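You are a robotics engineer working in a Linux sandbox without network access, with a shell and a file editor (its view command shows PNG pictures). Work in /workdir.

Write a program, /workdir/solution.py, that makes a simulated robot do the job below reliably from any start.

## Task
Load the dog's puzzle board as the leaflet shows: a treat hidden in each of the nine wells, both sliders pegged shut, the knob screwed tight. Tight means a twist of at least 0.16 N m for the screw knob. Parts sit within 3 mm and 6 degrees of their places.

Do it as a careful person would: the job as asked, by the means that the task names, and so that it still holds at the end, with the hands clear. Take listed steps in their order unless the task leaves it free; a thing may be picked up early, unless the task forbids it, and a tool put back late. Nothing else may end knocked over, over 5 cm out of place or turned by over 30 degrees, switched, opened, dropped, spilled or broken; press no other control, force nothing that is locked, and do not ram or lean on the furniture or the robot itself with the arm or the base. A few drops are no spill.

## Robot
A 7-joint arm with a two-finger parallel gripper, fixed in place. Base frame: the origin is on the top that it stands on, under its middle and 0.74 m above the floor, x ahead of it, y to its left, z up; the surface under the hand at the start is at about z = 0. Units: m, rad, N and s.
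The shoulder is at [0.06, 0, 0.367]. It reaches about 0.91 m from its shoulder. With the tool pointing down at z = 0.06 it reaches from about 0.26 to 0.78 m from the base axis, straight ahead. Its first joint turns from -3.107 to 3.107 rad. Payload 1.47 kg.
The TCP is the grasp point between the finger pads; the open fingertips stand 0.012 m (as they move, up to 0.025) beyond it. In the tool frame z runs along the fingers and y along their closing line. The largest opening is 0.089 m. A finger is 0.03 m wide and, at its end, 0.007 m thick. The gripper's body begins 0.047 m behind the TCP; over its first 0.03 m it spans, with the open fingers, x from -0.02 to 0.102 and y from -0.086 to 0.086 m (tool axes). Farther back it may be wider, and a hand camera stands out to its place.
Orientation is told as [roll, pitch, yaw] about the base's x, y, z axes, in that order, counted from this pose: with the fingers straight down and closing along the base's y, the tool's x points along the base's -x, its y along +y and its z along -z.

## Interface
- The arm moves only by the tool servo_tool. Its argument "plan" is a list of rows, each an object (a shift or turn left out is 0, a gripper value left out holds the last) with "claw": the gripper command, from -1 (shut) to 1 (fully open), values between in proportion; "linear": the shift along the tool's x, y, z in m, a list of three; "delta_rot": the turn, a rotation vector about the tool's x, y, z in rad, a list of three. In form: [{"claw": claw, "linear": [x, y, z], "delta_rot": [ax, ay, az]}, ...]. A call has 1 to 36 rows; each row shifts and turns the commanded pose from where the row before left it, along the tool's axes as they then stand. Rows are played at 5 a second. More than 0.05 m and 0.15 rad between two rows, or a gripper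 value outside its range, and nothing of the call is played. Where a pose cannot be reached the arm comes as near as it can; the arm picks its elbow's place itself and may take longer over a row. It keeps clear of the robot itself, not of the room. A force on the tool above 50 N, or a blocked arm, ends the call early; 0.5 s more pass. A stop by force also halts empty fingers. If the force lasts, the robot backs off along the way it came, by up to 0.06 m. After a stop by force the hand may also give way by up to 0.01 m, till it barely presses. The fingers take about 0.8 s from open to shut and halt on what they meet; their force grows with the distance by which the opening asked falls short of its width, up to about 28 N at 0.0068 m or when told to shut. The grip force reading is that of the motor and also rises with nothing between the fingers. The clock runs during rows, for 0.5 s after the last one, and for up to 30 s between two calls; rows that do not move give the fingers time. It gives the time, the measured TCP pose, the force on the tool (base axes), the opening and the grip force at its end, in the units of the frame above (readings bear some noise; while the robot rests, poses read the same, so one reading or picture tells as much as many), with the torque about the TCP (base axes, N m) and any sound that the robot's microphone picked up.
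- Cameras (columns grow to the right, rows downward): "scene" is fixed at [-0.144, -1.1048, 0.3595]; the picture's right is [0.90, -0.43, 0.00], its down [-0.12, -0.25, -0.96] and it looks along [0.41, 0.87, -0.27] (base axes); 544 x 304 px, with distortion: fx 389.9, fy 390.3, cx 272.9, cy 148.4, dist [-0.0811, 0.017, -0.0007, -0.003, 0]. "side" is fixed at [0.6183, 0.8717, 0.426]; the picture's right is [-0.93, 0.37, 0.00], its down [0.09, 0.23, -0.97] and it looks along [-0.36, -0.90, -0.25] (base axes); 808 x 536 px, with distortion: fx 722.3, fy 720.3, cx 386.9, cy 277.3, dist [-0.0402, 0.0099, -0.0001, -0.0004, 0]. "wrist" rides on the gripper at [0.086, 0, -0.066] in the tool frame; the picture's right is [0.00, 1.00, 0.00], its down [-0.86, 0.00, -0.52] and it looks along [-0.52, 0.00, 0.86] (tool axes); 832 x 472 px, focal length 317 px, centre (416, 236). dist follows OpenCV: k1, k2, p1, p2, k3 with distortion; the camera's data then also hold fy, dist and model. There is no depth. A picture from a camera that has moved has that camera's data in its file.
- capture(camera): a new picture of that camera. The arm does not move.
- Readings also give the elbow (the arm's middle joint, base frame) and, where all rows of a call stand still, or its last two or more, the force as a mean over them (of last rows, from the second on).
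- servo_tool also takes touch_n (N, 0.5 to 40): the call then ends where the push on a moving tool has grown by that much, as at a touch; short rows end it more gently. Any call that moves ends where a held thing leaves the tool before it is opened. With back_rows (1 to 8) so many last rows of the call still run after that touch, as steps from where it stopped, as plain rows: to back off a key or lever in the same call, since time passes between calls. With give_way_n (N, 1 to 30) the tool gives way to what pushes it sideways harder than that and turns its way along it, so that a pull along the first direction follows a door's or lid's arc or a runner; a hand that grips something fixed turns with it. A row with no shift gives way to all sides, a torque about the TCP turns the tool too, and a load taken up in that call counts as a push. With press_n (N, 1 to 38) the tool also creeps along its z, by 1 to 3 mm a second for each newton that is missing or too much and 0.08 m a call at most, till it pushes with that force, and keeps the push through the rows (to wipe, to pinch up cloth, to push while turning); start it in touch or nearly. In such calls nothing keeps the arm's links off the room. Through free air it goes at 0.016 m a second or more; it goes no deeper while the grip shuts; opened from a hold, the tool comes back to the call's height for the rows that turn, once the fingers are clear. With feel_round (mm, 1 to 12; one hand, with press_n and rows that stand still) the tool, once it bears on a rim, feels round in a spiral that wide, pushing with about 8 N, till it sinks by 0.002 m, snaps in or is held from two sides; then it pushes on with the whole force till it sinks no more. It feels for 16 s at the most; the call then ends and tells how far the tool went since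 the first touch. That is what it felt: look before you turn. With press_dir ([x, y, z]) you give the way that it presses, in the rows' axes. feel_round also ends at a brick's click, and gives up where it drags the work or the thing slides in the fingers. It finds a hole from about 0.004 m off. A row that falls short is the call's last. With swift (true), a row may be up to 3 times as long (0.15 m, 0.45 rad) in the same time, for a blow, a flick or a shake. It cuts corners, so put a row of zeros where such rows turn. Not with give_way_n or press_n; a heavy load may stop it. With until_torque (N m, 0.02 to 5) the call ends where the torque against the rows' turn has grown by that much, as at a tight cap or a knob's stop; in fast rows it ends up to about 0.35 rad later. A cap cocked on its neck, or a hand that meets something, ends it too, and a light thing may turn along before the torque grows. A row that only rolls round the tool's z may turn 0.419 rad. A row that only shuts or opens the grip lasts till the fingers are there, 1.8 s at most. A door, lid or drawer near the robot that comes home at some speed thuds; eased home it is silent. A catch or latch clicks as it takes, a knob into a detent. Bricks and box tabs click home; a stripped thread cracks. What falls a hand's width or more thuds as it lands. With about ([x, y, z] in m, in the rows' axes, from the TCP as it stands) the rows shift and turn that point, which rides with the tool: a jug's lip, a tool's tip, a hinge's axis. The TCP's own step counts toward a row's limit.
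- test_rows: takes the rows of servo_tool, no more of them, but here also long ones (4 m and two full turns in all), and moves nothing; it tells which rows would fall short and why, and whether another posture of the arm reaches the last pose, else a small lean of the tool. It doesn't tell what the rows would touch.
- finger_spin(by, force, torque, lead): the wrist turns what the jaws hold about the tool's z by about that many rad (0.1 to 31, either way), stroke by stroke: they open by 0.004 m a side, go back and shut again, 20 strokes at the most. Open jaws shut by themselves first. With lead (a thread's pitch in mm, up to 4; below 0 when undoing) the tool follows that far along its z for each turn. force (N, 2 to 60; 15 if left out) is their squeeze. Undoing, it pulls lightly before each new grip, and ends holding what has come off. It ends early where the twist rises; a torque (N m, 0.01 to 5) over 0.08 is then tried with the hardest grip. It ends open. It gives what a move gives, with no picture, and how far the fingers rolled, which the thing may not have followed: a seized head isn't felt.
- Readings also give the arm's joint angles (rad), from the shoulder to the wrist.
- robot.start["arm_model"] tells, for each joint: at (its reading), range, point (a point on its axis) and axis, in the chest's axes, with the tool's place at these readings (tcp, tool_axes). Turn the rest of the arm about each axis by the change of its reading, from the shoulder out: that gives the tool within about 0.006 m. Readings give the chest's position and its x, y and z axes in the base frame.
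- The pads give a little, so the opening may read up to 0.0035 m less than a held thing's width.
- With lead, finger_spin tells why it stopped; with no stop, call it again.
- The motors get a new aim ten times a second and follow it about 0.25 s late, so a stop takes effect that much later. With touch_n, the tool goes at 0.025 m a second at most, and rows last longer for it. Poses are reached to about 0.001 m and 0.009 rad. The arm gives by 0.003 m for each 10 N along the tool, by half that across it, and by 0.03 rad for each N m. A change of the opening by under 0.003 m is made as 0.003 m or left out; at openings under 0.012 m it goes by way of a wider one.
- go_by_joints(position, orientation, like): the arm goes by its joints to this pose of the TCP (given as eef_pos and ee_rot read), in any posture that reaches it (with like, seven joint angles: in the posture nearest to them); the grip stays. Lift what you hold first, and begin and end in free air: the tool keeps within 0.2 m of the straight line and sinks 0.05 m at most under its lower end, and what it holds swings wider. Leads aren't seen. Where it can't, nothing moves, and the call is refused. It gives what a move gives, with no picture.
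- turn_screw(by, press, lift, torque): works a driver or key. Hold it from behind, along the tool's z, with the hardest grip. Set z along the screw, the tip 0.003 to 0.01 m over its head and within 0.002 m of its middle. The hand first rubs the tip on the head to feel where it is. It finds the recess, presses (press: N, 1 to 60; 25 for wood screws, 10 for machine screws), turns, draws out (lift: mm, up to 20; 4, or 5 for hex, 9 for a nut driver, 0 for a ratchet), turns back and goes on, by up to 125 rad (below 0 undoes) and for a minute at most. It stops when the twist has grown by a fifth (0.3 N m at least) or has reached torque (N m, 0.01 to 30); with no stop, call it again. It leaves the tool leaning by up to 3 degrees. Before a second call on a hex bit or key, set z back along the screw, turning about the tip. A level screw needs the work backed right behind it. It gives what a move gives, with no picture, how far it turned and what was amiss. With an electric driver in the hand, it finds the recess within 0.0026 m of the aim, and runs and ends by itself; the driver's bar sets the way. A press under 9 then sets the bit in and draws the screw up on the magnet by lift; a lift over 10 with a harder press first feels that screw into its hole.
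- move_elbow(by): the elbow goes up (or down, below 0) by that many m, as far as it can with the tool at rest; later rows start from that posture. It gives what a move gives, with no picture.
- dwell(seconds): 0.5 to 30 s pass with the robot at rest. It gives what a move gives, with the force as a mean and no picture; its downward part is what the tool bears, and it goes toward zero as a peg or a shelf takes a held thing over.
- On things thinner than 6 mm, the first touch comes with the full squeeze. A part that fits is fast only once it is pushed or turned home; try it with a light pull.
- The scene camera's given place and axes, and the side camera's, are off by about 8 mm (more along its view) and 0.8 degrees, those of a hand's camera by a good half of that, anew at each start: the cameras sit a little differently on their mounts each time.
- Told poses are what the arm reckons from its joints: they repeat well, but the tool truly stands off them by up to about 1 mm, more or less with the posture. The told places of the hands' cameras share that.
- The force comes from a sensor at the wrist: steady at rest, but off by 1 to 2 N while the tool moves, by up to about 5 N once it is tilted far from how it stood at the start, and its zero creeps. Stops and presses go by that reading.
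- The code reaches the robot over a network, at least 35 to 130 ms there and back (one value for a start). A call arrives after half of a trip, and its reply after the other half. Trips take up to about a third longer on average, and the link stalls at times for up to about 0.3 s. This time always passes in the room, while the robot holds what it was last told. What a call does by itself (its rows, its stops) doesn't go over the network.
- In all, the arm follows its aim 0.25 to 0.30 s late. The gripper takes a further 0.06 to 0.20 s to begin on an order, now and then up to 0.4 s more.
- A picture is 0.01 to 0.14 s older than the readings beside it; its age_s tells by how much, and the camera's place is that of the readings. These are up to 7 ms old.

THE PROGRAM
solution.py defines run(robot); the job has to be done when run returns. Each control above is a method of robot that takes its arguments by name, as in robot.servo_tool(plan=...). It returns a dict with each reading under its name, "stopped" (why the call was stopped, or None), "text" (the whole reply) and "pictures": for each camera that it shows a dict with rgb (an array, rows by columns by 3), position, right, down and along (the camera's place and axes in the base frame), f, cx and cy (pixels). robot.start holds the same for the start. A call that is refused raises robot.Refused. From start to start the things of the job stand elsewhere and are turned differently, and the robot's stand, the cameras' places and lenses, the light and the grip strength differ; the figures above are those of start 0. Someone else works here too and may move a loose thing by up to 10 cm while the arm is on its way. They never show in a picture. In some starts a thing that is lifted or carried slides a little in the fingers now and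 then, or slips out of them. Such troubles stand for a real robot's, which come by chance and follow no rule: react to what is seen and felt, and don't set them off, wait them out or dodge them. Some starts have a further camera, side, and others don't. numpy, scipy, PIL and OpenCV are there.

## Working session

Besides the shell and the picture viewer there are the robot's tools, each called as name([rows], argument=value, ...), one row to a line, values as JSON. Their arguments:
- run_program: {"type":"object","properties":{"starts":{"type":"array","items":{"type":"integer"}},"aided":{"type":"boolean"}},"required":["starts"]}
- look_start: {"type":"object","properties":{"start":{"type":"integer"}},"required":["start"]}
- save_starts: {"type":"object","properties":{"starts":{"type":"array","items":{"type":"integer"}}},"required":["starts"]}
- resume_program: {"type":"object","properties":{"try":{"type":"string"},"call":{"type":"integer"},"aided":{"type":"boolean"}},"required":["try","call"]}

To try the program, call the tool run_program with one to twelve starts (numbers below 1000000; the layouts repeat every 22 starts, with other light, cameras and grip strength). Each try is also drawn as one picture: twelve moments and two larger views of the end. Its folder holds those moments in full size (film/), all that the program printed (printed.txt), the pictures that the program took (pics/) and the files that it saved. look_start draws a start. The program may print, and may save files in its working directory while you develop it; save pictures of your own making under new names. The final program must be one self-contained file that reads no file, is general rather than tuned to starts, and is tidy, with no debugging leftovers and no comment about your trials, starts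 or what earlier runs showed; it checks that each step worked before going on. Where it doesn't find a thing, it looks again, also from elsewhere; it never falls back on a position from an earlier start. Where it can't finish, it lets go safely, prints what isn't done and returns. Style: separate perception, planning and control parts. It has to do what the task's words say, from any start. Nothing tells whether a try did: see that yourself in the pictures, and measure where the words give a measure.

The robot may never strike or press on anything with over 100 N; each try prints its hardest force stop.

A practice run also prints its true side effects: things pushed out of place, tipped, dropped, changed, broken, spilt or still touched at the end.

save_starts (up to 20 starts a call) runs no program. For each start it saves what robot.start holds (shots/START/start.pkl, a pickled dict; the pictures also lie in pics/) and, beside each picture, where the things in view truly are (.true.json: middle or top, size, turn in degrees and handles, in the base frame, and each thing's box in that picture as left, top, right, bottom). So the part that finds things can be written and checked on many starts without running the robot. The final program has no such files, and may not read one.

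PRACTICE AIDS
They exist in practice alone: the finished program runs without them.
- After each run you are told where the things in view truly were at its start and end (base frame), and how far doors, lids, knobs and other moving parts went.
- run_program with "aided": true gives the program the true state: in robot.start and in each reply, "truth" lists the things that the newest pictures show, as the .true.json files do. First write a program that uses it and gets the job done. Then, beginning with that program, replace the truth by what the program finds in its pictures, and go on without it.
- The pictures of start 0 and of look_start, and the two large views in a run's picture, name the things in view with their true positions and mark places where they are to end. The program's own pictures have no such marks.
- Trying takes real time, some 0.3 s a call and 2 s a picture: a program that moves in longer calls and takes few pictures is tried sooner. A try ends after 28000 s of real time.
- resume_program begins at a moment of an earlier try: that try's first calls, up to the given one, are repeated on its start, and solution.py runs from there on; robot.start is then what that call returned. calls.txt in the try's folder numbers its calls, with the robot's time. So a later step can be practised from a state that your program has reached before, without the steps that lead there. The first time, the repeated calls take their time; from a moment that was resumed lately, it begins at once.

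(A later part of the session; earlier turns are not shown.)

```bash
cd /workdir && : > dev.py && wc -l src/*.py && cat tools/build.sh && cat src/a_math.py src/g_plan.py
```

```text
   130 src/a_math.py
   201 src/b_models.py
   164 src/c_view.py
   211 src/d_board.py
   258 src/e_parts.py
   143 src/f_scene.py
   333 src/g_plan.py
    96 src/h_control.py
   569 src/i_job.py
  2105 total
#!/bin/bash
cd /workdir
if [ "$1" = final ]; then cat src/*.py | grep -v '#DBG$' > solution.py; else cat src/*.py tools/devtail.py > solution.py; fi
python3 -c "import ast;ast.parse(open('solution.py').read())" && wc -l solution.py
"""Loads the dog's treat puzzle in the order that its leaflet shows.

Parts of this file: geometry, models, perception, planning, control, the job.
Poses are 4 x 4 matrices in the base frame; units are m, rad and N.
"""
import itertools
from collections import Counter
from dataclasses import dataclass, replace

import cv2
import numpy as np
from scipy.ndimage import map_coordinates
from scipy.spatial.transform import Rotation


class Setback(Exception):
    """A step went wrong in a way that another attempt may mend."""


# =============================================================================
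# Geometry
# =============================================================================

UP = np.array([0.0, 0.0, 1.0])
HEADINGS = np.arange(24) * np.pi / 12


def shift(x=0.0, y=0.0, z=0.0):
    pose = np.eye(4)
    pose[:3, 3] = x, y, z
    return pose


def turn(x=0.0, y=0.0, z=0.0):
    pose = np.eye(4)
    pose[:3, :3] = cv2.Rodrigues(np.array([x, y, z], float))[0]
    return pose


def flat_pose(x, y, z, yaw):
    return shift(x, y, z) @ turn(z=yaw)


def motion(x):
    """A pose from three shifts and a rotation vector."""
    return shift(*x[:3]) @ turn(*x[3:])


def inverse(pose):
    out = np.eye(4)
    out[:3, :3] = pose[:3, :3].T
    out[:3, 3] = -pose[:3, :3].T @ pose[:3, 3]
    return out


def apply(pose, points):
    return np.asarray(points) @ pose[:3, :3].T + pose[:3, 3]


def rotvec(pose):
    return Rotation.from_matrix(pose[:3, :3]).as_rotvec()


def yaw_of(pose):
    return float(np.arctan2(pose[1, 0], pose[0, 0]))


def levelled(pose, z=0.0):
    return flat_pose(pose[0, 3], pose[1, 3], z, yaw_of(pose))


def tilt_of(pose):
    """The angle between the pose's z axis and straight up."""
    return float(np.arccos(np.clip(pose[2, 2], -1, 1)))


def wrap(angle, period=2 * np.pi):
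    return (angle + period / 2) % period - period / 2


def norm(vector):
    return float(np.linalg.norm(vector))


def unit(vectors):
    return vectors / (np.linalg.norm(vectors, axis=-1, keepdims=True) + 1e-9)


def gap(a, b):
    """The level distance between two poses."""
    return norm(a[:2, 3] - b[:2, 3])


def ring(radius, z, count=36):
    angles = np.arange(count) * 2 * np.pi / count
    return np.c_[radius * np.cos(angles), radius * np.sin(angles), np.full(count, z)]


def lathe(*profile):
    """The corners of a convex turned body, from (radius, z) pairs."""
    return np.vstack([ring(radius, z) for radius, z in profile])


def cuboid(xs, ys, zs):
    return np.array(list(itertools.product(xs, ys, zs)), float)


def bevelled_box(half_x, half_y, height, bevel):
    """The corners of a box that stands on z = 0 and has its edges broken."""
    cuts = bevel * (1 - np.eye(3))
    return np.vstack([cuboid((cx - half_x, half_x - cx), (cy - half_y, half_y - cy), (cz, height - cz))
                      for cx, cy, cz in cuts])


def box_distance(points, low, high):
    """Signed distance from points to a box with its edges along the axes."""
    out = np.maximum(np.asarray(low) - points, points - np.asarray(high))
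    return np.linalg.norm(np.maximum(out, 0), axis=-1) + np.minimum(out.max(axis=-1), 0)


def robust_fit(residuals, start, scale, spread, rounds=4):
    """Gauss-Newton with Cauchy weights; spread is each unknown's prior deviation from zero."""
    x, spread = np.array(start, float), np.asarray(spread, float)
    for _ in range(rounds):
        r = residuals(x)
        jac = np.stack([(residuals(x + 1e-5 * e) - r) / 1e-5 for e in np.eye(len(x))], axis=1)
        weight = 1 / (1 + (r / scale) ** 2)
        normal = jac.T @ (jac * weight[:, None]) + np.diag(spread ** -2)
        x -= np.linalg.solve(normal, jac.T @ (weight * r) + x / spread ** 2)
    return x


# =============================================================================
# Planning: reach, clearance, viewpoints and routes
# =============================================================================

MAX_SWIVEL = 2.5


def hand_pose(position, heading, lean=0.0, roll=0.0):
    """The tool pointing down with its camera toward heading; a lean above zero swings the fingers that way."""
    return shift(*position) @ turn(z=heading) @ turn(x=np.pi + roll) @ turn(y=lean)


def hand_angles(poses):
    """The heading, lean and roll of hand_pose."""
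    return (np.arctan2(poses[..., 0, 1], -poses[..., 1, 1]), np.arctan2(poses[..., 2, 0], -poses[..., 2, 2]),
            -np.arcsin(np.clip(poses[..., 2, 1], -1, 1)))


def polar(positions):
    """Distance and direction from the arm's first axis."""
    dx, dy = positions[..., 0] - SHOULDER[0], positions[..., 1] - SHOULDER[1]
    return np.hypot(dx, dy), np.arctan2(dy, dx)


def from_polar(radius, azimuth, z):
    return np.array([SHOULDER[0] + radius * np.cos(azimuth), SHOULDER[1] + radius * np.sin(azimuth), z])


def swivel(poses):
    """How far the last joint is turned from the middle of its range, where the camera looks toward the robot."""
    return wrap(hand_angles(poses)[0] - polar(poses[..., :3, 3])[1])


def raised(pose, by):
    return shift(z=by) @ pose


def arm_chain(poses):
    """The wrist's two points and the elbow for each tool pose, with the elbow up."""
    axis = poses[:, :3, 2]
    flange = poses[:, :3, 3] - 0.2467 * axis
    outward = unit((flange - SHOULDER) * (1, 1, 0))
    wrist = flange - 0.076 * unit(outward - axis * (outward * axis).sum(1, keepdims=True))
    span = np.linalg.norm(wrist - SHOULDER, axis=1, keepdims=True)
    along = np.clip((0.298 ** 2 - 0.351 ** 2 + span ** 2) / (2 * span), -0.298, 0.298)
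    toward = unit(wrist - SHOULDER)
    elbow = SHOULDER + toward * along + np.cross(toward, np.cross(UP, outward)) * np.sqrt(0.298 ** 2 - along ** 2)
    return flange, wrist, elbow


def reach_strain(poses):
    """0 where the arm stands easily, rising to 1 where it is about fully folded or stretched."""
    span = np.linalg.norm(arm_chain(poses)[1] - SHOULDER, axis=1)
    return np.maximum(0, np.maximum((0.150 - span) / 0.047, (span - 0.612) / 0.032))


def hand_balls(opening):
    """The hand as balls (x, y, z, radius) in the tool frame; the fingers' corners are bare points."""
    inner, tip = opening / 2, tip_reach(opening)
    balls = [(0.09, 0, -0.074, 0.025), (0.06, 0, -0.105, 0.014), (-0.043, 0, -0.105, 0.029),
             (0, 0, -0.068, 0.025), (0, 0, -0.15, 0.047), (0, 0, -0.2, 0.05)]
    for s in (-1, 1):
        for x in np.linspace(-0.015, 0.015, 5):
            balls += [(x, s * (inner + y), tip - z, 0) for y, z in ((0, 0), (0.007, 0), (0.0105, 0.014), (0.0105, 0.026))]
        balls += [(x, s * (inner + 0.011), tip - 0.044, 0.013) for x in (-0.008, 0.008)]
        balls += [(0, s * (inner + 0.028), tip - 0.074, 0.018), (0, s * 0.035, -0.068, 0.025),
                  (0, s * 0.022, -0.105, 0.04)]
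    return np.array(balls, float)


def clearances(poses, balls, obstacles):
    """For each obstacle and tool pose, the gap to the nearest part of the hand, its load or the forearm."""
    flange, wrist, elbow = arm_chain(poses)
    links = np.stack([flange, wrist] + [wrist + (elbow - wrist) * s for s in (0.2, 0.4, 0.6, 0.8, 1)], axis=1)
    hand = balls[:, :3] @ poses[:, :3, :3].transpose(0, 2, 1) + poses[:, None, :3, 3]
    gaps = []
    for obstacle in obstacles:
        nearest = (obstacle.distance(hand) - balls[:, 3]).min(1)
        if obstacle.top > 0.15 and obstacle is not ROBOT_COLUMN:
            nearest = np.minimum(nearest, obstacle.distance(links).min(1) - 0.06)
        gaps.append(nearest)
    return np.array(gaps)


def near(obstacles, poses, within=0.2):
    """Leaves out the low obstacles that are far from all these tool poses."""
    return [o for o in obstacles if o.top > 0.09 or o.distance(poses[:, :3, 3]).min() < within]


def pose_cost(poses, balls, obstacles, least_gap):
    """How awkward each tool pose is; infinite where it is out of reach or too near to something."""
    gaps = clearances(poses, balls, near(obstacles, poses))
    strain = reach_strain(poses)
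    turned = np.abs(swivel(poses))
    sideways = np.abs((np.cross(unit((poses[:, :3, 3] - SHOULDER) * (1, 1, 0)), poses[:, :3, 2]))[:, 2])
    cost = 3 * np.exp(-np.maximum(gaps, 0) / 0.004).max(0) + 2 * strain + 0.15 * turned ** 2 + 6 * sideways ** 2
    return np.where((gaps.min(0) > least_gap) & (strain < 1) & (turned < MAX_SWIVEL), cost, np.inf)


def viewpoints(target, distance, balls, obstacles, wish):
    """Tool poses whose camera is aimed at the target, the best first. wish adds a cost to each pose."""
    poses, costs = [], []
    for heading, lean in itertools.product(HEADINGS, (-0.3, -0.15, 0.0, 0.2, 0.4, 0.55)):
        pose = hand_pose((0, 0, 0), heading, lean)
        pose = shift(*(target - apply(pose @ CAMERA_MOUNT, (0, 0, distance)))) @ pose
        poses.append(pose)
        costs.append(1.0 * (0.3 - lean) ** 2 + wish(pose))
    costs = costs + pose_cost(np.array(poses), balls, obstacles, 0.02)
    return [poses[i] for i in np.argsort(costs) if np.isfinite(costs[i])]


def even_shares(rows):
    return np.linspace(0, 1, max(1, int(np.ceil(rows))) + 1)[1:]


def gentle_shares(rows):
    """The share of a way that is done after each row, with half steps at the start and the stop."""
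    shares = even_shares(rows)
    return shares if rows < 0.4 else np.r_[shares - shares[0] / 2, 1.0]


def straight(start, goal, step=0.04, spin=0.12, shares=gentle_shares):
    """Poses along a straight line, one for each row."""
    way, change = goal[:3, 3] - start[:3, 3], rotvec(inverse(start) @ goal)
    return [shift(*(way * s)) @ start @ turn(*(change * s)) for s in shares(max(norm(way) / step, norm(change) / spin))]


def sweep(start, goal, bow, timing):
    """Poses from start to goal. bow 0 is a straight line, 1 an arc about the robot, more a wider one."""
    (r0, a0), (r1, a1) = polar(start[:3, 3]), polar(goal[:3, 3])
    first, last = (np.r_[swivel(p), hand_angles(p)[1:]] for p in (start, goal))

    def at(s):
        line = start[:3, 3] + (goal[:3, 3] - start[:3, 3]) * s
        arc = from_polar(r0 + (r1 - r0) * s + 0.3 * max(bow - 1, 0) * s * (1 - s), a0 + (a1 - a0) * s, line[2])
        position = arc if bow else line
        turned, lean, roll = first + (last - first) * np.clip((s - timing[0]) / (timing[1] - timing[0]), 0, 1)
        return hand_pose(position, polar(position)[1] + turned, lean, roll)

    fine = np.linspace(0, 1, 21)
    probes = [at(s) for s in fine]
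    steps = [inverse(a) @ b for a, b in zip(probes, probes[1:])]
    effort = np.r_[0, np.cumsum([max(norm(d[:3, 3]) / 0.042, norm(rotvec(d)) / 0.13, 1e-6) for d in steps])]
    return [at(s) for s in np.interp(gentle_shares(effort[-1]) * effort[-1], effort, fine)]


def routes(start, goal, balls, obstacles):
    """Clear ways between two tool poses as lists of row poses, low and short ones first."""
    ends = np.array([start, goal])
    margin = np.minimum(0.014, clearances(ends, balls, obstacles).min(1) - 0.0015)
    strain = max(0.3, reach_strain(ends).max() + 0.1)
    low, high = sorted((start[2, 3], goal[2, 3]))
    heights = [low] + [h for h in high + np.array([0, 0.02, 0.04, 0.07, 0.11, 0.17, 0.25]) if h < max(high + 0.01, 0.46)]
    for allowed, height in itertools.product((strain, 1.0), heights):
        a, b = (raised(p, max(0, height - p[2, 3])) for p in ends)
        for bow, timing in itertools.product((0, 1, 2), ((0, 1), (0, 0.4), (0.6, 1))):
            way = (straight(start, a) if height > start[2, 3] else []) + sweep(a, b, bow, timing)
            way += straight(b, goal) if height > goal[2, 3] else []
            poses = np.array([start] + way)
            poses = np.concatenate([poses, (poses[1:] + poses[:-1]) / 2])
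            if reach_strain(poses).max() <= allowed and (clearances(poses, balls, obstacles).min(1) > margin).all():
                yield way


# =============================================================================
# Planning: grips
# =============================================================================

LEANS = (0.0, -0.15, 0.15, -0.3, 0.3, -0.45, 0.45, -0.55, 0.6)
LEAN_LIMITS = (-0.53, 1.05)
JAW_PLAY = 0.014
HOVER = 0.045


@dataclass(eq=False)
class Grip:
    """How to take a thing: the tool's pose on it, its width there, and the way back from there."""
    thing: Thing
    pose: np.ndarray
    width: float
    back: np.ndarray
    cost: float

    def tool(self, off=0.0):
        return shift(*(self.back * off)) @ self.thing.pose @ self.pose


def grip_pose(kind, lean):
    """The tool's pose in the frame of a part that it holds, with the camera toward x; None if too little is held."""
    tips = max(kind.tips, kind.lowest_tip + 0.015 * abs(np.sin(lean)))
    middle = (tips + kind.height) / 2
    if kind.height - tips < 0.005:
        return None
    return hand_pose((0, 0, middle), 0, lean) @ shift(z=(middle - tips) / np.cos(lean))


def grip_headings(kind):
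    """For each width of a part, the indices into HEADINGS that close on it, with how far askew they are."""
    if len(kind.widths) == 1:
        return [(kind.widths[0], [(step, 0) for step in range(24)])]
    askew = (0, -1, 1) if kind is TREAT else (0,)
    return [(width, [((step + a) % 24, a) for step in (first, first + 12) for a in askew])
            for first, width in zip((0, 6), kind.widths) if width]


def squared(kind, grip):
    """A grip as it is once the closing jaws have turned the part square to them."""
    return grip if len(kind.widths) == 1 else turn(z=-wrap(np.arctan2(grip[1, 1], grip[0, 1]), np.pi / 2)) @ grip


def load_balls(kind, held):
    """A held part as points in the tool's frame."""
    points = []
    for body in kind.bodies:
        xs, ys = (np.linspace(-h, h, int(h / 0.005) + 2) for h in (body.half_x, body.half_y))
        grid = cuboid(xs, ys, (body.bottom, body.top))
        if body.corner:
            grid[:, :2] *= np.minimum(1, body.corner / (np.linalg.norm(grid[:, :2], axis=1, keepdims=True) + 1e-9))
        points.append(apply(held, grid))
    return np.pad(np.vstack(points), ((0, 0), (0, 1)))


def release_height(seat, board, grip, width):
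    """How low a part can be brought before the fingers would touch the board."""
    tool = board @ seat.entry(seat.floor) @ grip
    lifts = np.arange(0, 0.045, 0.0005)
    gaps = clearances(np.array([raised(tool, z) for z in lifts]), hand_balls(width + 0.008),
                      [body.at(board) for body in [BOARD_SLAB] + RAILS]).min(0)
    return seat.floor + lifts[np.argmax(gaps > 0.0014)]


def taking_costs(poses, width, obstacles):
    """For each tool pose the cost of gripping there, and the way back: straight up, else along the tool."""
    balls = hand_balls(width + JAW_PLAY)
    there = pose_cost(poses, balls, obstacles, 0.001)
    if not np.isfinite(there).any():
        return there, np.tile(UP, (len(poses), 1))
    upward = np.maximum(there, pose_cost(raised(poses, HOVER), balls, obstacles, 0.004))
    axial = np.maximum(there, pose_cost(poses @ shift(z=-HOVER), balls, obstacles, 0.004)) + 0.5
    return np.minimum(upward, axial), np.where((upward <= axial)[:, None], UP, -poses[:, :3, 2])


def giving_costs(seat, board, grip, width, obstacles):
    """The cost of bringing a part into its seat, for each of HEADINGS as the part's turn there."""
    grips = np.array([turn(z=heading) @ grip for heading in HEADINGS])
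    balls, z = hand_balls(width + 0.008), seat.floor
    if seat.kind is TREAT:
        z = RAIL_TOP + 0.002 - apply(grip, balls[:, :3])[:, 2].min()
    places = [shift(seat.x, seat.y + dy, z) for dy in {0.0, seat.slide}]
    costs = np.max([pose_cost(raised(board @ place @ grips, up), balls, obstacles, least_gap)
                    for place in places for up, least_gap in ((0, 0.001), (HOVER, 0.004))], axis=0)
    return costs + (3 * grips[:, 1, 1] ** 2 if seat.slide else 0)


def grips_for(thing, seat, board, obstacles):
    """The grips that bring a thing to its seat without a new one, the best first."""
    kind, found = thing.kind, []
    for lean in LEANS[:1] if kind is KNOB else LEANS:
        tips = grip_pose(kind, lean)
        for width, headings in grip_headings(kind) if tips is not None else ():
            grip = tips @ shift(z=-tip_reach(width))
            poses = np.array([turn(z=HEADINGS[step]) @ grip for step, _ in headings])
            taking, backs = taking_costs(thing.pose @ poses, width, obstacles)
            if np.isfinite(taking).any():
                giving = giving_costs(seat, board, grip, width, obstacles)
                for (step, askew), pose, cost, back in zip(headings, poses, taking, backs):
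                    cost += min(giving[(step + more) % 24] for more in seat.turns())
                    found.append(Grip(thing, pose, width, back, cost + 2.5 * abs(lean) + 5 * width + 3 * abs(askew)))
    return sorted((grip for grip in found if np.isfinite(grip.cost)), key=lambda grip: grip.cost)


def best_turn(seat, board, held, width, obstacles):
    """The turn of a held part in its seat that suits the arm best, or None."""
    costs = giving_costs(seat, board, inverse(held), width, obstacles)
    best = min(seat.turns(), key=lambda step: costs[step])
    return HEADINGS[best] if np.isfinite(costs[best]) else None


def standing_lean(kind, lean):
    """For a part held at this lean: the tool's lean that stands it upright, else on its side, and a cost."""
    options = [(np.inf, 0.0)]
    for rest, slack in ((0, kind.steady), (np.pi / 2, 0.3), (-np.pi / 2, 0.3)):
        wanted = wrap(lean - rest)
        possible = float(np.clip(wanted, *LEAN_LIMITS))
        if abs(wanted - possible) <= slack:
            options.append((7 * abs(rest) + 4 * abs(wanted - possible) + abs(possible), possible))
    return min(options)[::-1]


def standing_pose(kind, held):
    """The tool's pose, camera toward x, that sets a held part down at the origin."""
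    tool = hand_pose((0, 0, 0), 0, standing_lean(kind, hand_angles(inverse(held))[1])[0])
    corners = apply(tool @ held, kind.corners)
    return shift(*-corners[:, :2].mean(0), -corners[:, 2].min()) @ tool


def regrips_for(thing, obstacles):
    """Grips on a thing that lies anyhow or in a corner, to set it down elsewhere and more upright; the best first."""
    kind, found = thing.kind, []
    leans, pads = HEADINGS - np.pi, list(itertools.product((0, -0.005, 0.005, -0.01, 0.01), (0.009, 0.005, 0.0025)))
    choices = list(itertools.product(leans, kind.pinches, pads))
    prices = np.array([standing_lean(kind, lean)[1] + 20 * abs(u) + 100 * abs(x) + 0.004 / depth - 60 * z * (kind is BLOCK)
                       * np.cos(lean) + 150 * (z - 0.009) * (kind is TREAT) for lean, (u, z), (x, depth) in choices])
    for width, headings in grip_headings(kind):
        grips = np.array([hand_pose((u, 0, z), 0, lean) @ shift(x, 0, depth - tip_reach(width)) for lean, (u, z), (x, depth) in choices])
        corners = grips @ [[-0.015, 0.015], [0, 0], [tip_reach(width)] * 2, [1, 1]]
        usable = np.isfinite(prices) & (corners[:, 2].min(1) > (kind.bodies[0].top + 0.001 if len(kind.bodies) > 1 else -1))
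        for step, askew in headings:
            poses = turn(z=HEADINGS[step]) @ grips
            _, lean, roll = hand_angles(thing.pose @ poses)
            keep = usable & (np.abs(roll) < 0.6) & (lean > LEAN_LIMITS[0] - 0.1) & (lean < LEAN_LIMITS[1] + 0.1)
            if keep.any():
                costs, backs = taking_costs(thing.pose @ poses[keep], width, obstacles)
                costs += (prices + np.abs(lean) + 4 * np.abs(roll))[keep] + 3 * abs(askew)
                found += [Grip(thing, *grip) for grip in zip(poses[keep], itertools.repeat(width), backs, costs)]

    def can_stand(grip):
        tool = standing_pose(kind, inverse(grip.pose))
        return clearances(tool[None], hand_balls(grip.width + 0.01), [TABLE]).min() > 0.001

    ranked = sorted((grip for grip in found if np.isfinite(grip.cost)), key=lambda grip: grip.cost)
    return list(itertools.islice(filter(can_stand, ranked), 40))


def resting_places(points, tool, current, balls, obstacles):
    """Tool poses that set a part down on one of these points, the easiest first. tool does so at the origin."""
    poses = np.array([flat_pose(*point, polar(point)[1] + more) @ tool for point in points for more in (0, -0.7, 0.7)])
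    radius, azimuth = polar(poses[:, :3, 3])
    costs = (pose_cost(raised(poses, 0.02), balls, obstacles, 0.012) + np.linalg.norm(poses[:, :3, 3] - current[:3, 3], axis=1)
             + 4 * np.abs(radius - 0.43 - 0.12 * tool[0, 2]) + np.maximum(0, np.abs(azimuth) - 1.8))
    return [poses[i] for i in np.argsort(costs) if np.isfinite(costs[i])]
```

```bash
cd /workdir && cat src/h_control.py && cat /tmp/kin.py && cat tools/devtail.py
```

```text
# =============================================================================
# Control: the arm, the jaws and the hand's camera
# =============================================================================

class Arm:
    """Turns poses into the robot's rows and keeps its latest readings."""

    def __init__(self, robot):
        self.robot = robot
        self.calibration = None
        self.bias = np.zeros(3)
        self.read(robot.start)

    def read(self, reply):
        self.reply = reply
        self.tool = shift(*(reply["eef_pos"] + self.bias))
        self.tool[:3, :3] = Rotation.from_euler("xyz", reply["ee_rot"]).as_matrix() @ np.diag([-1.0, 1.0, -1.0])
        self.opening = reply["opening"]
        self.force = np.array(reply["contact_force"], float)
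        self.stopped = reply["stopped"]

    def rows(self, poses):
        steps = [inverse(a) @ b for a, b in zip([self.tool] + poses, poses)]
        return [{"linear": step[:3, 3].tolist(), "delta_rot": rotvec(step).tolist()} for step in steps]

    def can_follow(self, poses):
        stride = int(np.ceil(len(poses) / 36))
        return "every row is in reach" in self.robot.test_rows(plan=self.rows(poses[::-stride][::-1]))["text"]

    def follow(self, poses, opening=None, **options):
        """Plays the poses as rows. Tells whether the tool got to the last one unhindered."""
        poses = [pose for a, b in zip([self.tool] + poses, poses) for pose in straight(a, b, 0.047, 0.143, even_shares)]
        for first in range(0, len(poses), 36):
            part = poses[first:first + 36]
            plan = self.rows(part)
            if opening is not None:
                plan[0]["claw"] = float(np.clip(2 * opening / FULL_OPENING - 1, -1, 1))
            self.read(self.robot.servo_tool(plan=plan, **options))
            error = inverse(part[-1]) @ self.tool
            if self.stopped or norm(error[:3, 3]) > 0.007 or norm(rotvec(error)) > 0.03:
                return False
        return True

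    def line(self, goal, step=0.04, **options):
        return self.follow(straight(self.tool, goal, step), **options)

    def settle(self, goal):
        """Goes to a nearby pose and takes out what the joints' play leaves over."""
        self.line(goal, 0.02)
        for _ in range(2):
            if gap(goal, self.tool) > 0.0005:
                self.follow([goal])

    def jaws(self, opening):
        self.follow([self.tool], opening)

    def feel(self, force, radius):
        """Presses straight down and feels round for an opening."""
        down = (self.tool[:3, :3].T @ -UP).tolist()
        self.follow([self.tool] * 3, press_n=force, feel_round=radius * 1000, press_dir=down)

    def roll(self, angle, step, **options):
        """Turns the tool about its own axis."""
        count = int(np.ceil(abs(angle) / step))
        return self.follow([self.tool @ turn(z=angle * (k + 1) / count) for k in range(count)], **options)

    def spin(self, angle, torque):
        """Turns what the jaws hold, stroke by stroke. Tells whether it came to a stop."""
        self.read(self.robot.finger_spin(by=angle, force=20, torque=torque, lead=THREAD_PITCH * 1000))
        print('  spun', self.tool[:3, 3], self.reply['fingers rolled'], self.stopped)  #DBG
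        return bool(self.stopped)

    def lift_elbow(self):
        """Brings the elbow back up where it has swung out to the side."""
        if arm_chain(self.tool[None])[2][0, 2] - self.reply["elbow"][2] > 0.02 and reach_strain(self.tool[None])[0] < 0.1:
            try:
                self.read(self.robot.move_elbow(by=0.2))
            except self.robot.Refused:
                pass

    def change_posture(self, goal):
        """Goes to the goal by the joints, ending with the elbow up and the last joint near its middle."""
        angles = Rotation.from_matrix(goal[:3, :3] @ np.diag([-1.0, 1.0, -1.0])).as_euler("xyz")
        like = [polar(goal[:3, 3])[1], -0.3, 0.0, 2.2, 0.0, 1.0, -float(swivel(goal))]
        self.read(self.robot.go_by_joints(position=goal[:3, 3].tolist(), orientation=angles.tolist(), like=like))

    def look(self):
        """A picture of the hand's camera; the camera's pose is the steadier reading of the tool's, too."""
        reply = self.robot.capture(camera="wrist")
        self.opening = reply.get("opening", self.opening)
        view = View(reply["pictures"]["wrist"], self.opening, self.calibration)
        self.bias = view.tool[:3, 3] - self.reply["eef_pos"]
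        self.tool = view.tool
        return view
class Chain:
    def __init__(self, start):
        model, chest = start["arm_model"], np.array(start["chest position"])
        self.at, self.range = np.array(model["at"]), np.array(model["range"])
        self.points, self.axes = np.array(model["point"]) + chest, unit(np.array(model["axis"]))
        self.tool = shift(*(model["tcp"] + chest))
        self.tool[:3, :3] = Rotation.from_matrix(np.array(model["tool_axes"]).T).as_matrix()
    def forward(self, angles):
        pose, points, axes = np.eye(4), [], []
        for point, axis, change in zip(self.points, self.axes, angles - self.at):
            points.append(apply(pose, point)); axes.append(pose[:3, :3] @ axis)
            pose = pose @ shift(*point) @ turn(*(axis * change)) @ shift(*-point)
        pose = pose @ self.tool
        return pose, np.vstack([np.cross(axes, pose[:3, 3] - points).T, np.transpose(axes)])
    def solve(self, goal, angles, free=slice(None), rounds=30):
        angles = np.array(angles, float)
        for _ in range(rounds):
            pose, jac = self.forward(angles)
            error = np.r_[(goal - pose)[:3, 3], rotvec(goal @ inverse(pose))]
            jac = jac[:, free]
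            step = jac.T @ np.linalg.solve(jac @ jac.T + 1e-5 * np.eye(6), error)
            angles[free] += step * min(1, 0.3 / (np.abs(step).max() + 1e-9))
        return angles, norm(error)


# ---- development only ----
import pickle as _pickle, time as _time, traceback as _tb, os as _os, builtins as _b
np.set_printoptions(suppress=True, linewidth=200, precision=3)
_run = run
_LOG, _JOB, _STATES, _RESUME, _HOOK = [], [], {}, [], []
_look = Arm.look
def _logged_look(self):
    v = _look(self)
    c = self.calibration
    _LOG.append(dict(told=v.told, fix=c and (c.mount, c.gains), opening=self.opening, focal=v.focal, jpg=cv2.imencode('.png', v.rgb)[1], clock=self.reply['clock'], call=self.robot.n, truth=self.robot.truth,
                     board=getattr(_JOB[0].scene, 'board', None) if _JOB else None, state=_state()))
    return v
Arm.look = _logged_look
def _state():
    if not _JOB: return None
    j = _JOB[0]; s = j.scene; c = j.arm.calibration
    return dict(tight=j.tight, lost=j.lost and KINDS.index(j.lost) + 1, fix=c and (c.mount, c.gains), bias=j.arm.bias, board=s.board, leaflet=s.leaflet, wall=s.wall and s.wall.pose, table=s.table, filled=[SEATS.index(x) for x in s.filled],
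                loose=[(KINDS.index(t.kind), t.pose, t.misses, t.stray, t.sightings) for t in s.loose], last={KINDS.index(k): p for k, p in s.last_seen.items()},
                load=j.load and (KINDS.index(j.load.kind), j.load.held, j.load.opening), over=[(v.rgb, v.told, v.focal, v.opening) for v in s.overviews])
def _restore(j, d):
    s = j.scene; j.arm.calibration = Calibration(*d['fix']); j.arm.bias = d['bias']; j.arm.read(j.arm.reply)
    s.board, s.leaflet, s.table = d['board'], d['leaflet'], d['table']
    s.wall = None if d['wall'] is None else Prism(d['wall'], 3.0, 0.5, 0.0, 2.0)
    s.filled = [SEATS[i] for i in d['filled']]; s.loose = [Thing(KINDS[k], p, None, *m) for k, p, *m in d['loose']]
    s.last_seen = {KINDS[k]: p for k, p in d['last'].items()}
    j.tight = d.get('tight', len(d['filled']) > 15); j.lost = d['lost'] and KINDS[d['lost'] - 1]
    j.load = d['load'] and Load(KINDS[d['load'][0]], *d['load'][1:])
    s.overviews = [View(dict(rgb=r, right=T[:3, 0], down=T[:3, 1], along=T[:3, 2], position=T[:3, 3], f=f[0], cx=416., cy=236.), o, j.arm.calibration) for r, T, f, o in d['over']]
_init = Job.__init__
def _logged_init(self, robot):
    _init(self, robot); _JOB.append(self)
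    if robot.start['clock'] > 0:
        here = np.array(robot.start['eef_pos'])
        for r in _RESUME:
            S = _pickle.load(open(f'/workdir/runs/{r}/states.pkl', 'rb'))
            hit = [d for d in S.values() if abs(d['clock'] - robot.start['clock']) < 0.3 and norm(d['eef'] - here) < 0.002]
            if hit: _restore(self, hit[-1]); break
        else: raise RuntimeError('no state to resume')
Job.__init__ = _logged_init
class _Spy:
    def __init__(s, r):
        s.r = r; s.start = r.start; s.Refused = r.Refused; s.n = 0; s.f = open('trace.txt', 'w'); s.truth = None; s.last = r.start
    def __getattr__(s, name):
        def call(**k):
            if _JOB: _STATES[s.n] = dict(_state(), clock=s.last['clock'], eef=np.array(s.last['eef_pos']))
            for h in _HOOK: h(s, name, k)
            s.n += 1
            try: r = getattr(s.r, name)(**k)
            except s.r.Refused as e:
                s.f.write(f'{s.n} {name} REFUSED {e}\n'); s.f.flush(); raise
            s.truth = r.get('truth')
            if 'eef_pos' in r: s.last = r
            a = {x: (len(y) if x == 'plan' else y) for x, y in k.items() if x != 'press_dir'}
            if 'plan' in k and 'claw' in k['plan'][0]: a['claw'] = round(k['plan'][0]['claw'], 2)
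            t = ' | '.join(l for l in r['text'].split('\n') if not l.startswith(('chest', 'elbow', 'joints allow')))
            s.f.write(f"{s.n} {name} {a} -> {'pic %d %s' % (len(_LOG), r.get('opening')) if name == 'capture' else t}\n"); s.f.flush()
            return r
        return call
if _os.path.exists('/workdir/dev.py'): exec(open('/workdir/dev.py').read())
def run(robot):
    spy = _Spy(robot); t0 = _time.time(); c0 = _time.process_time(); shown = []
    lf = open('log.txt', 'w')
    def p(*a):
        line = f'[{spy.n} p{len(_LOG) - 1}] ' + ' '.join(map(str, a))
        lf.write(line + '\n'); lf.flush(); spy.f.write('### ' + line + '\n')
        if str(a[0]).startswith(('SETBACK', 'Setback', 'Not done', 'Done', 'Stopped')):
            shown.append(1)
            if len(shown) < 9 or 'one' in str(a[0])[:8]: _b.print(line[:110])
    globals()['print'] = p
    try: _run(spy)
    except Exception: _b.print(_tb.format_exc()[-900:])
    finally:
        _pickle.dump(_LOG, open('views.pkl', 'wb')); _pickle.dump(_STATES, open('states.pkl', 'wb'))
        _b.print('real', round(_time.time() - t0), 'cpu', round(_time.process_time() - c0))
```

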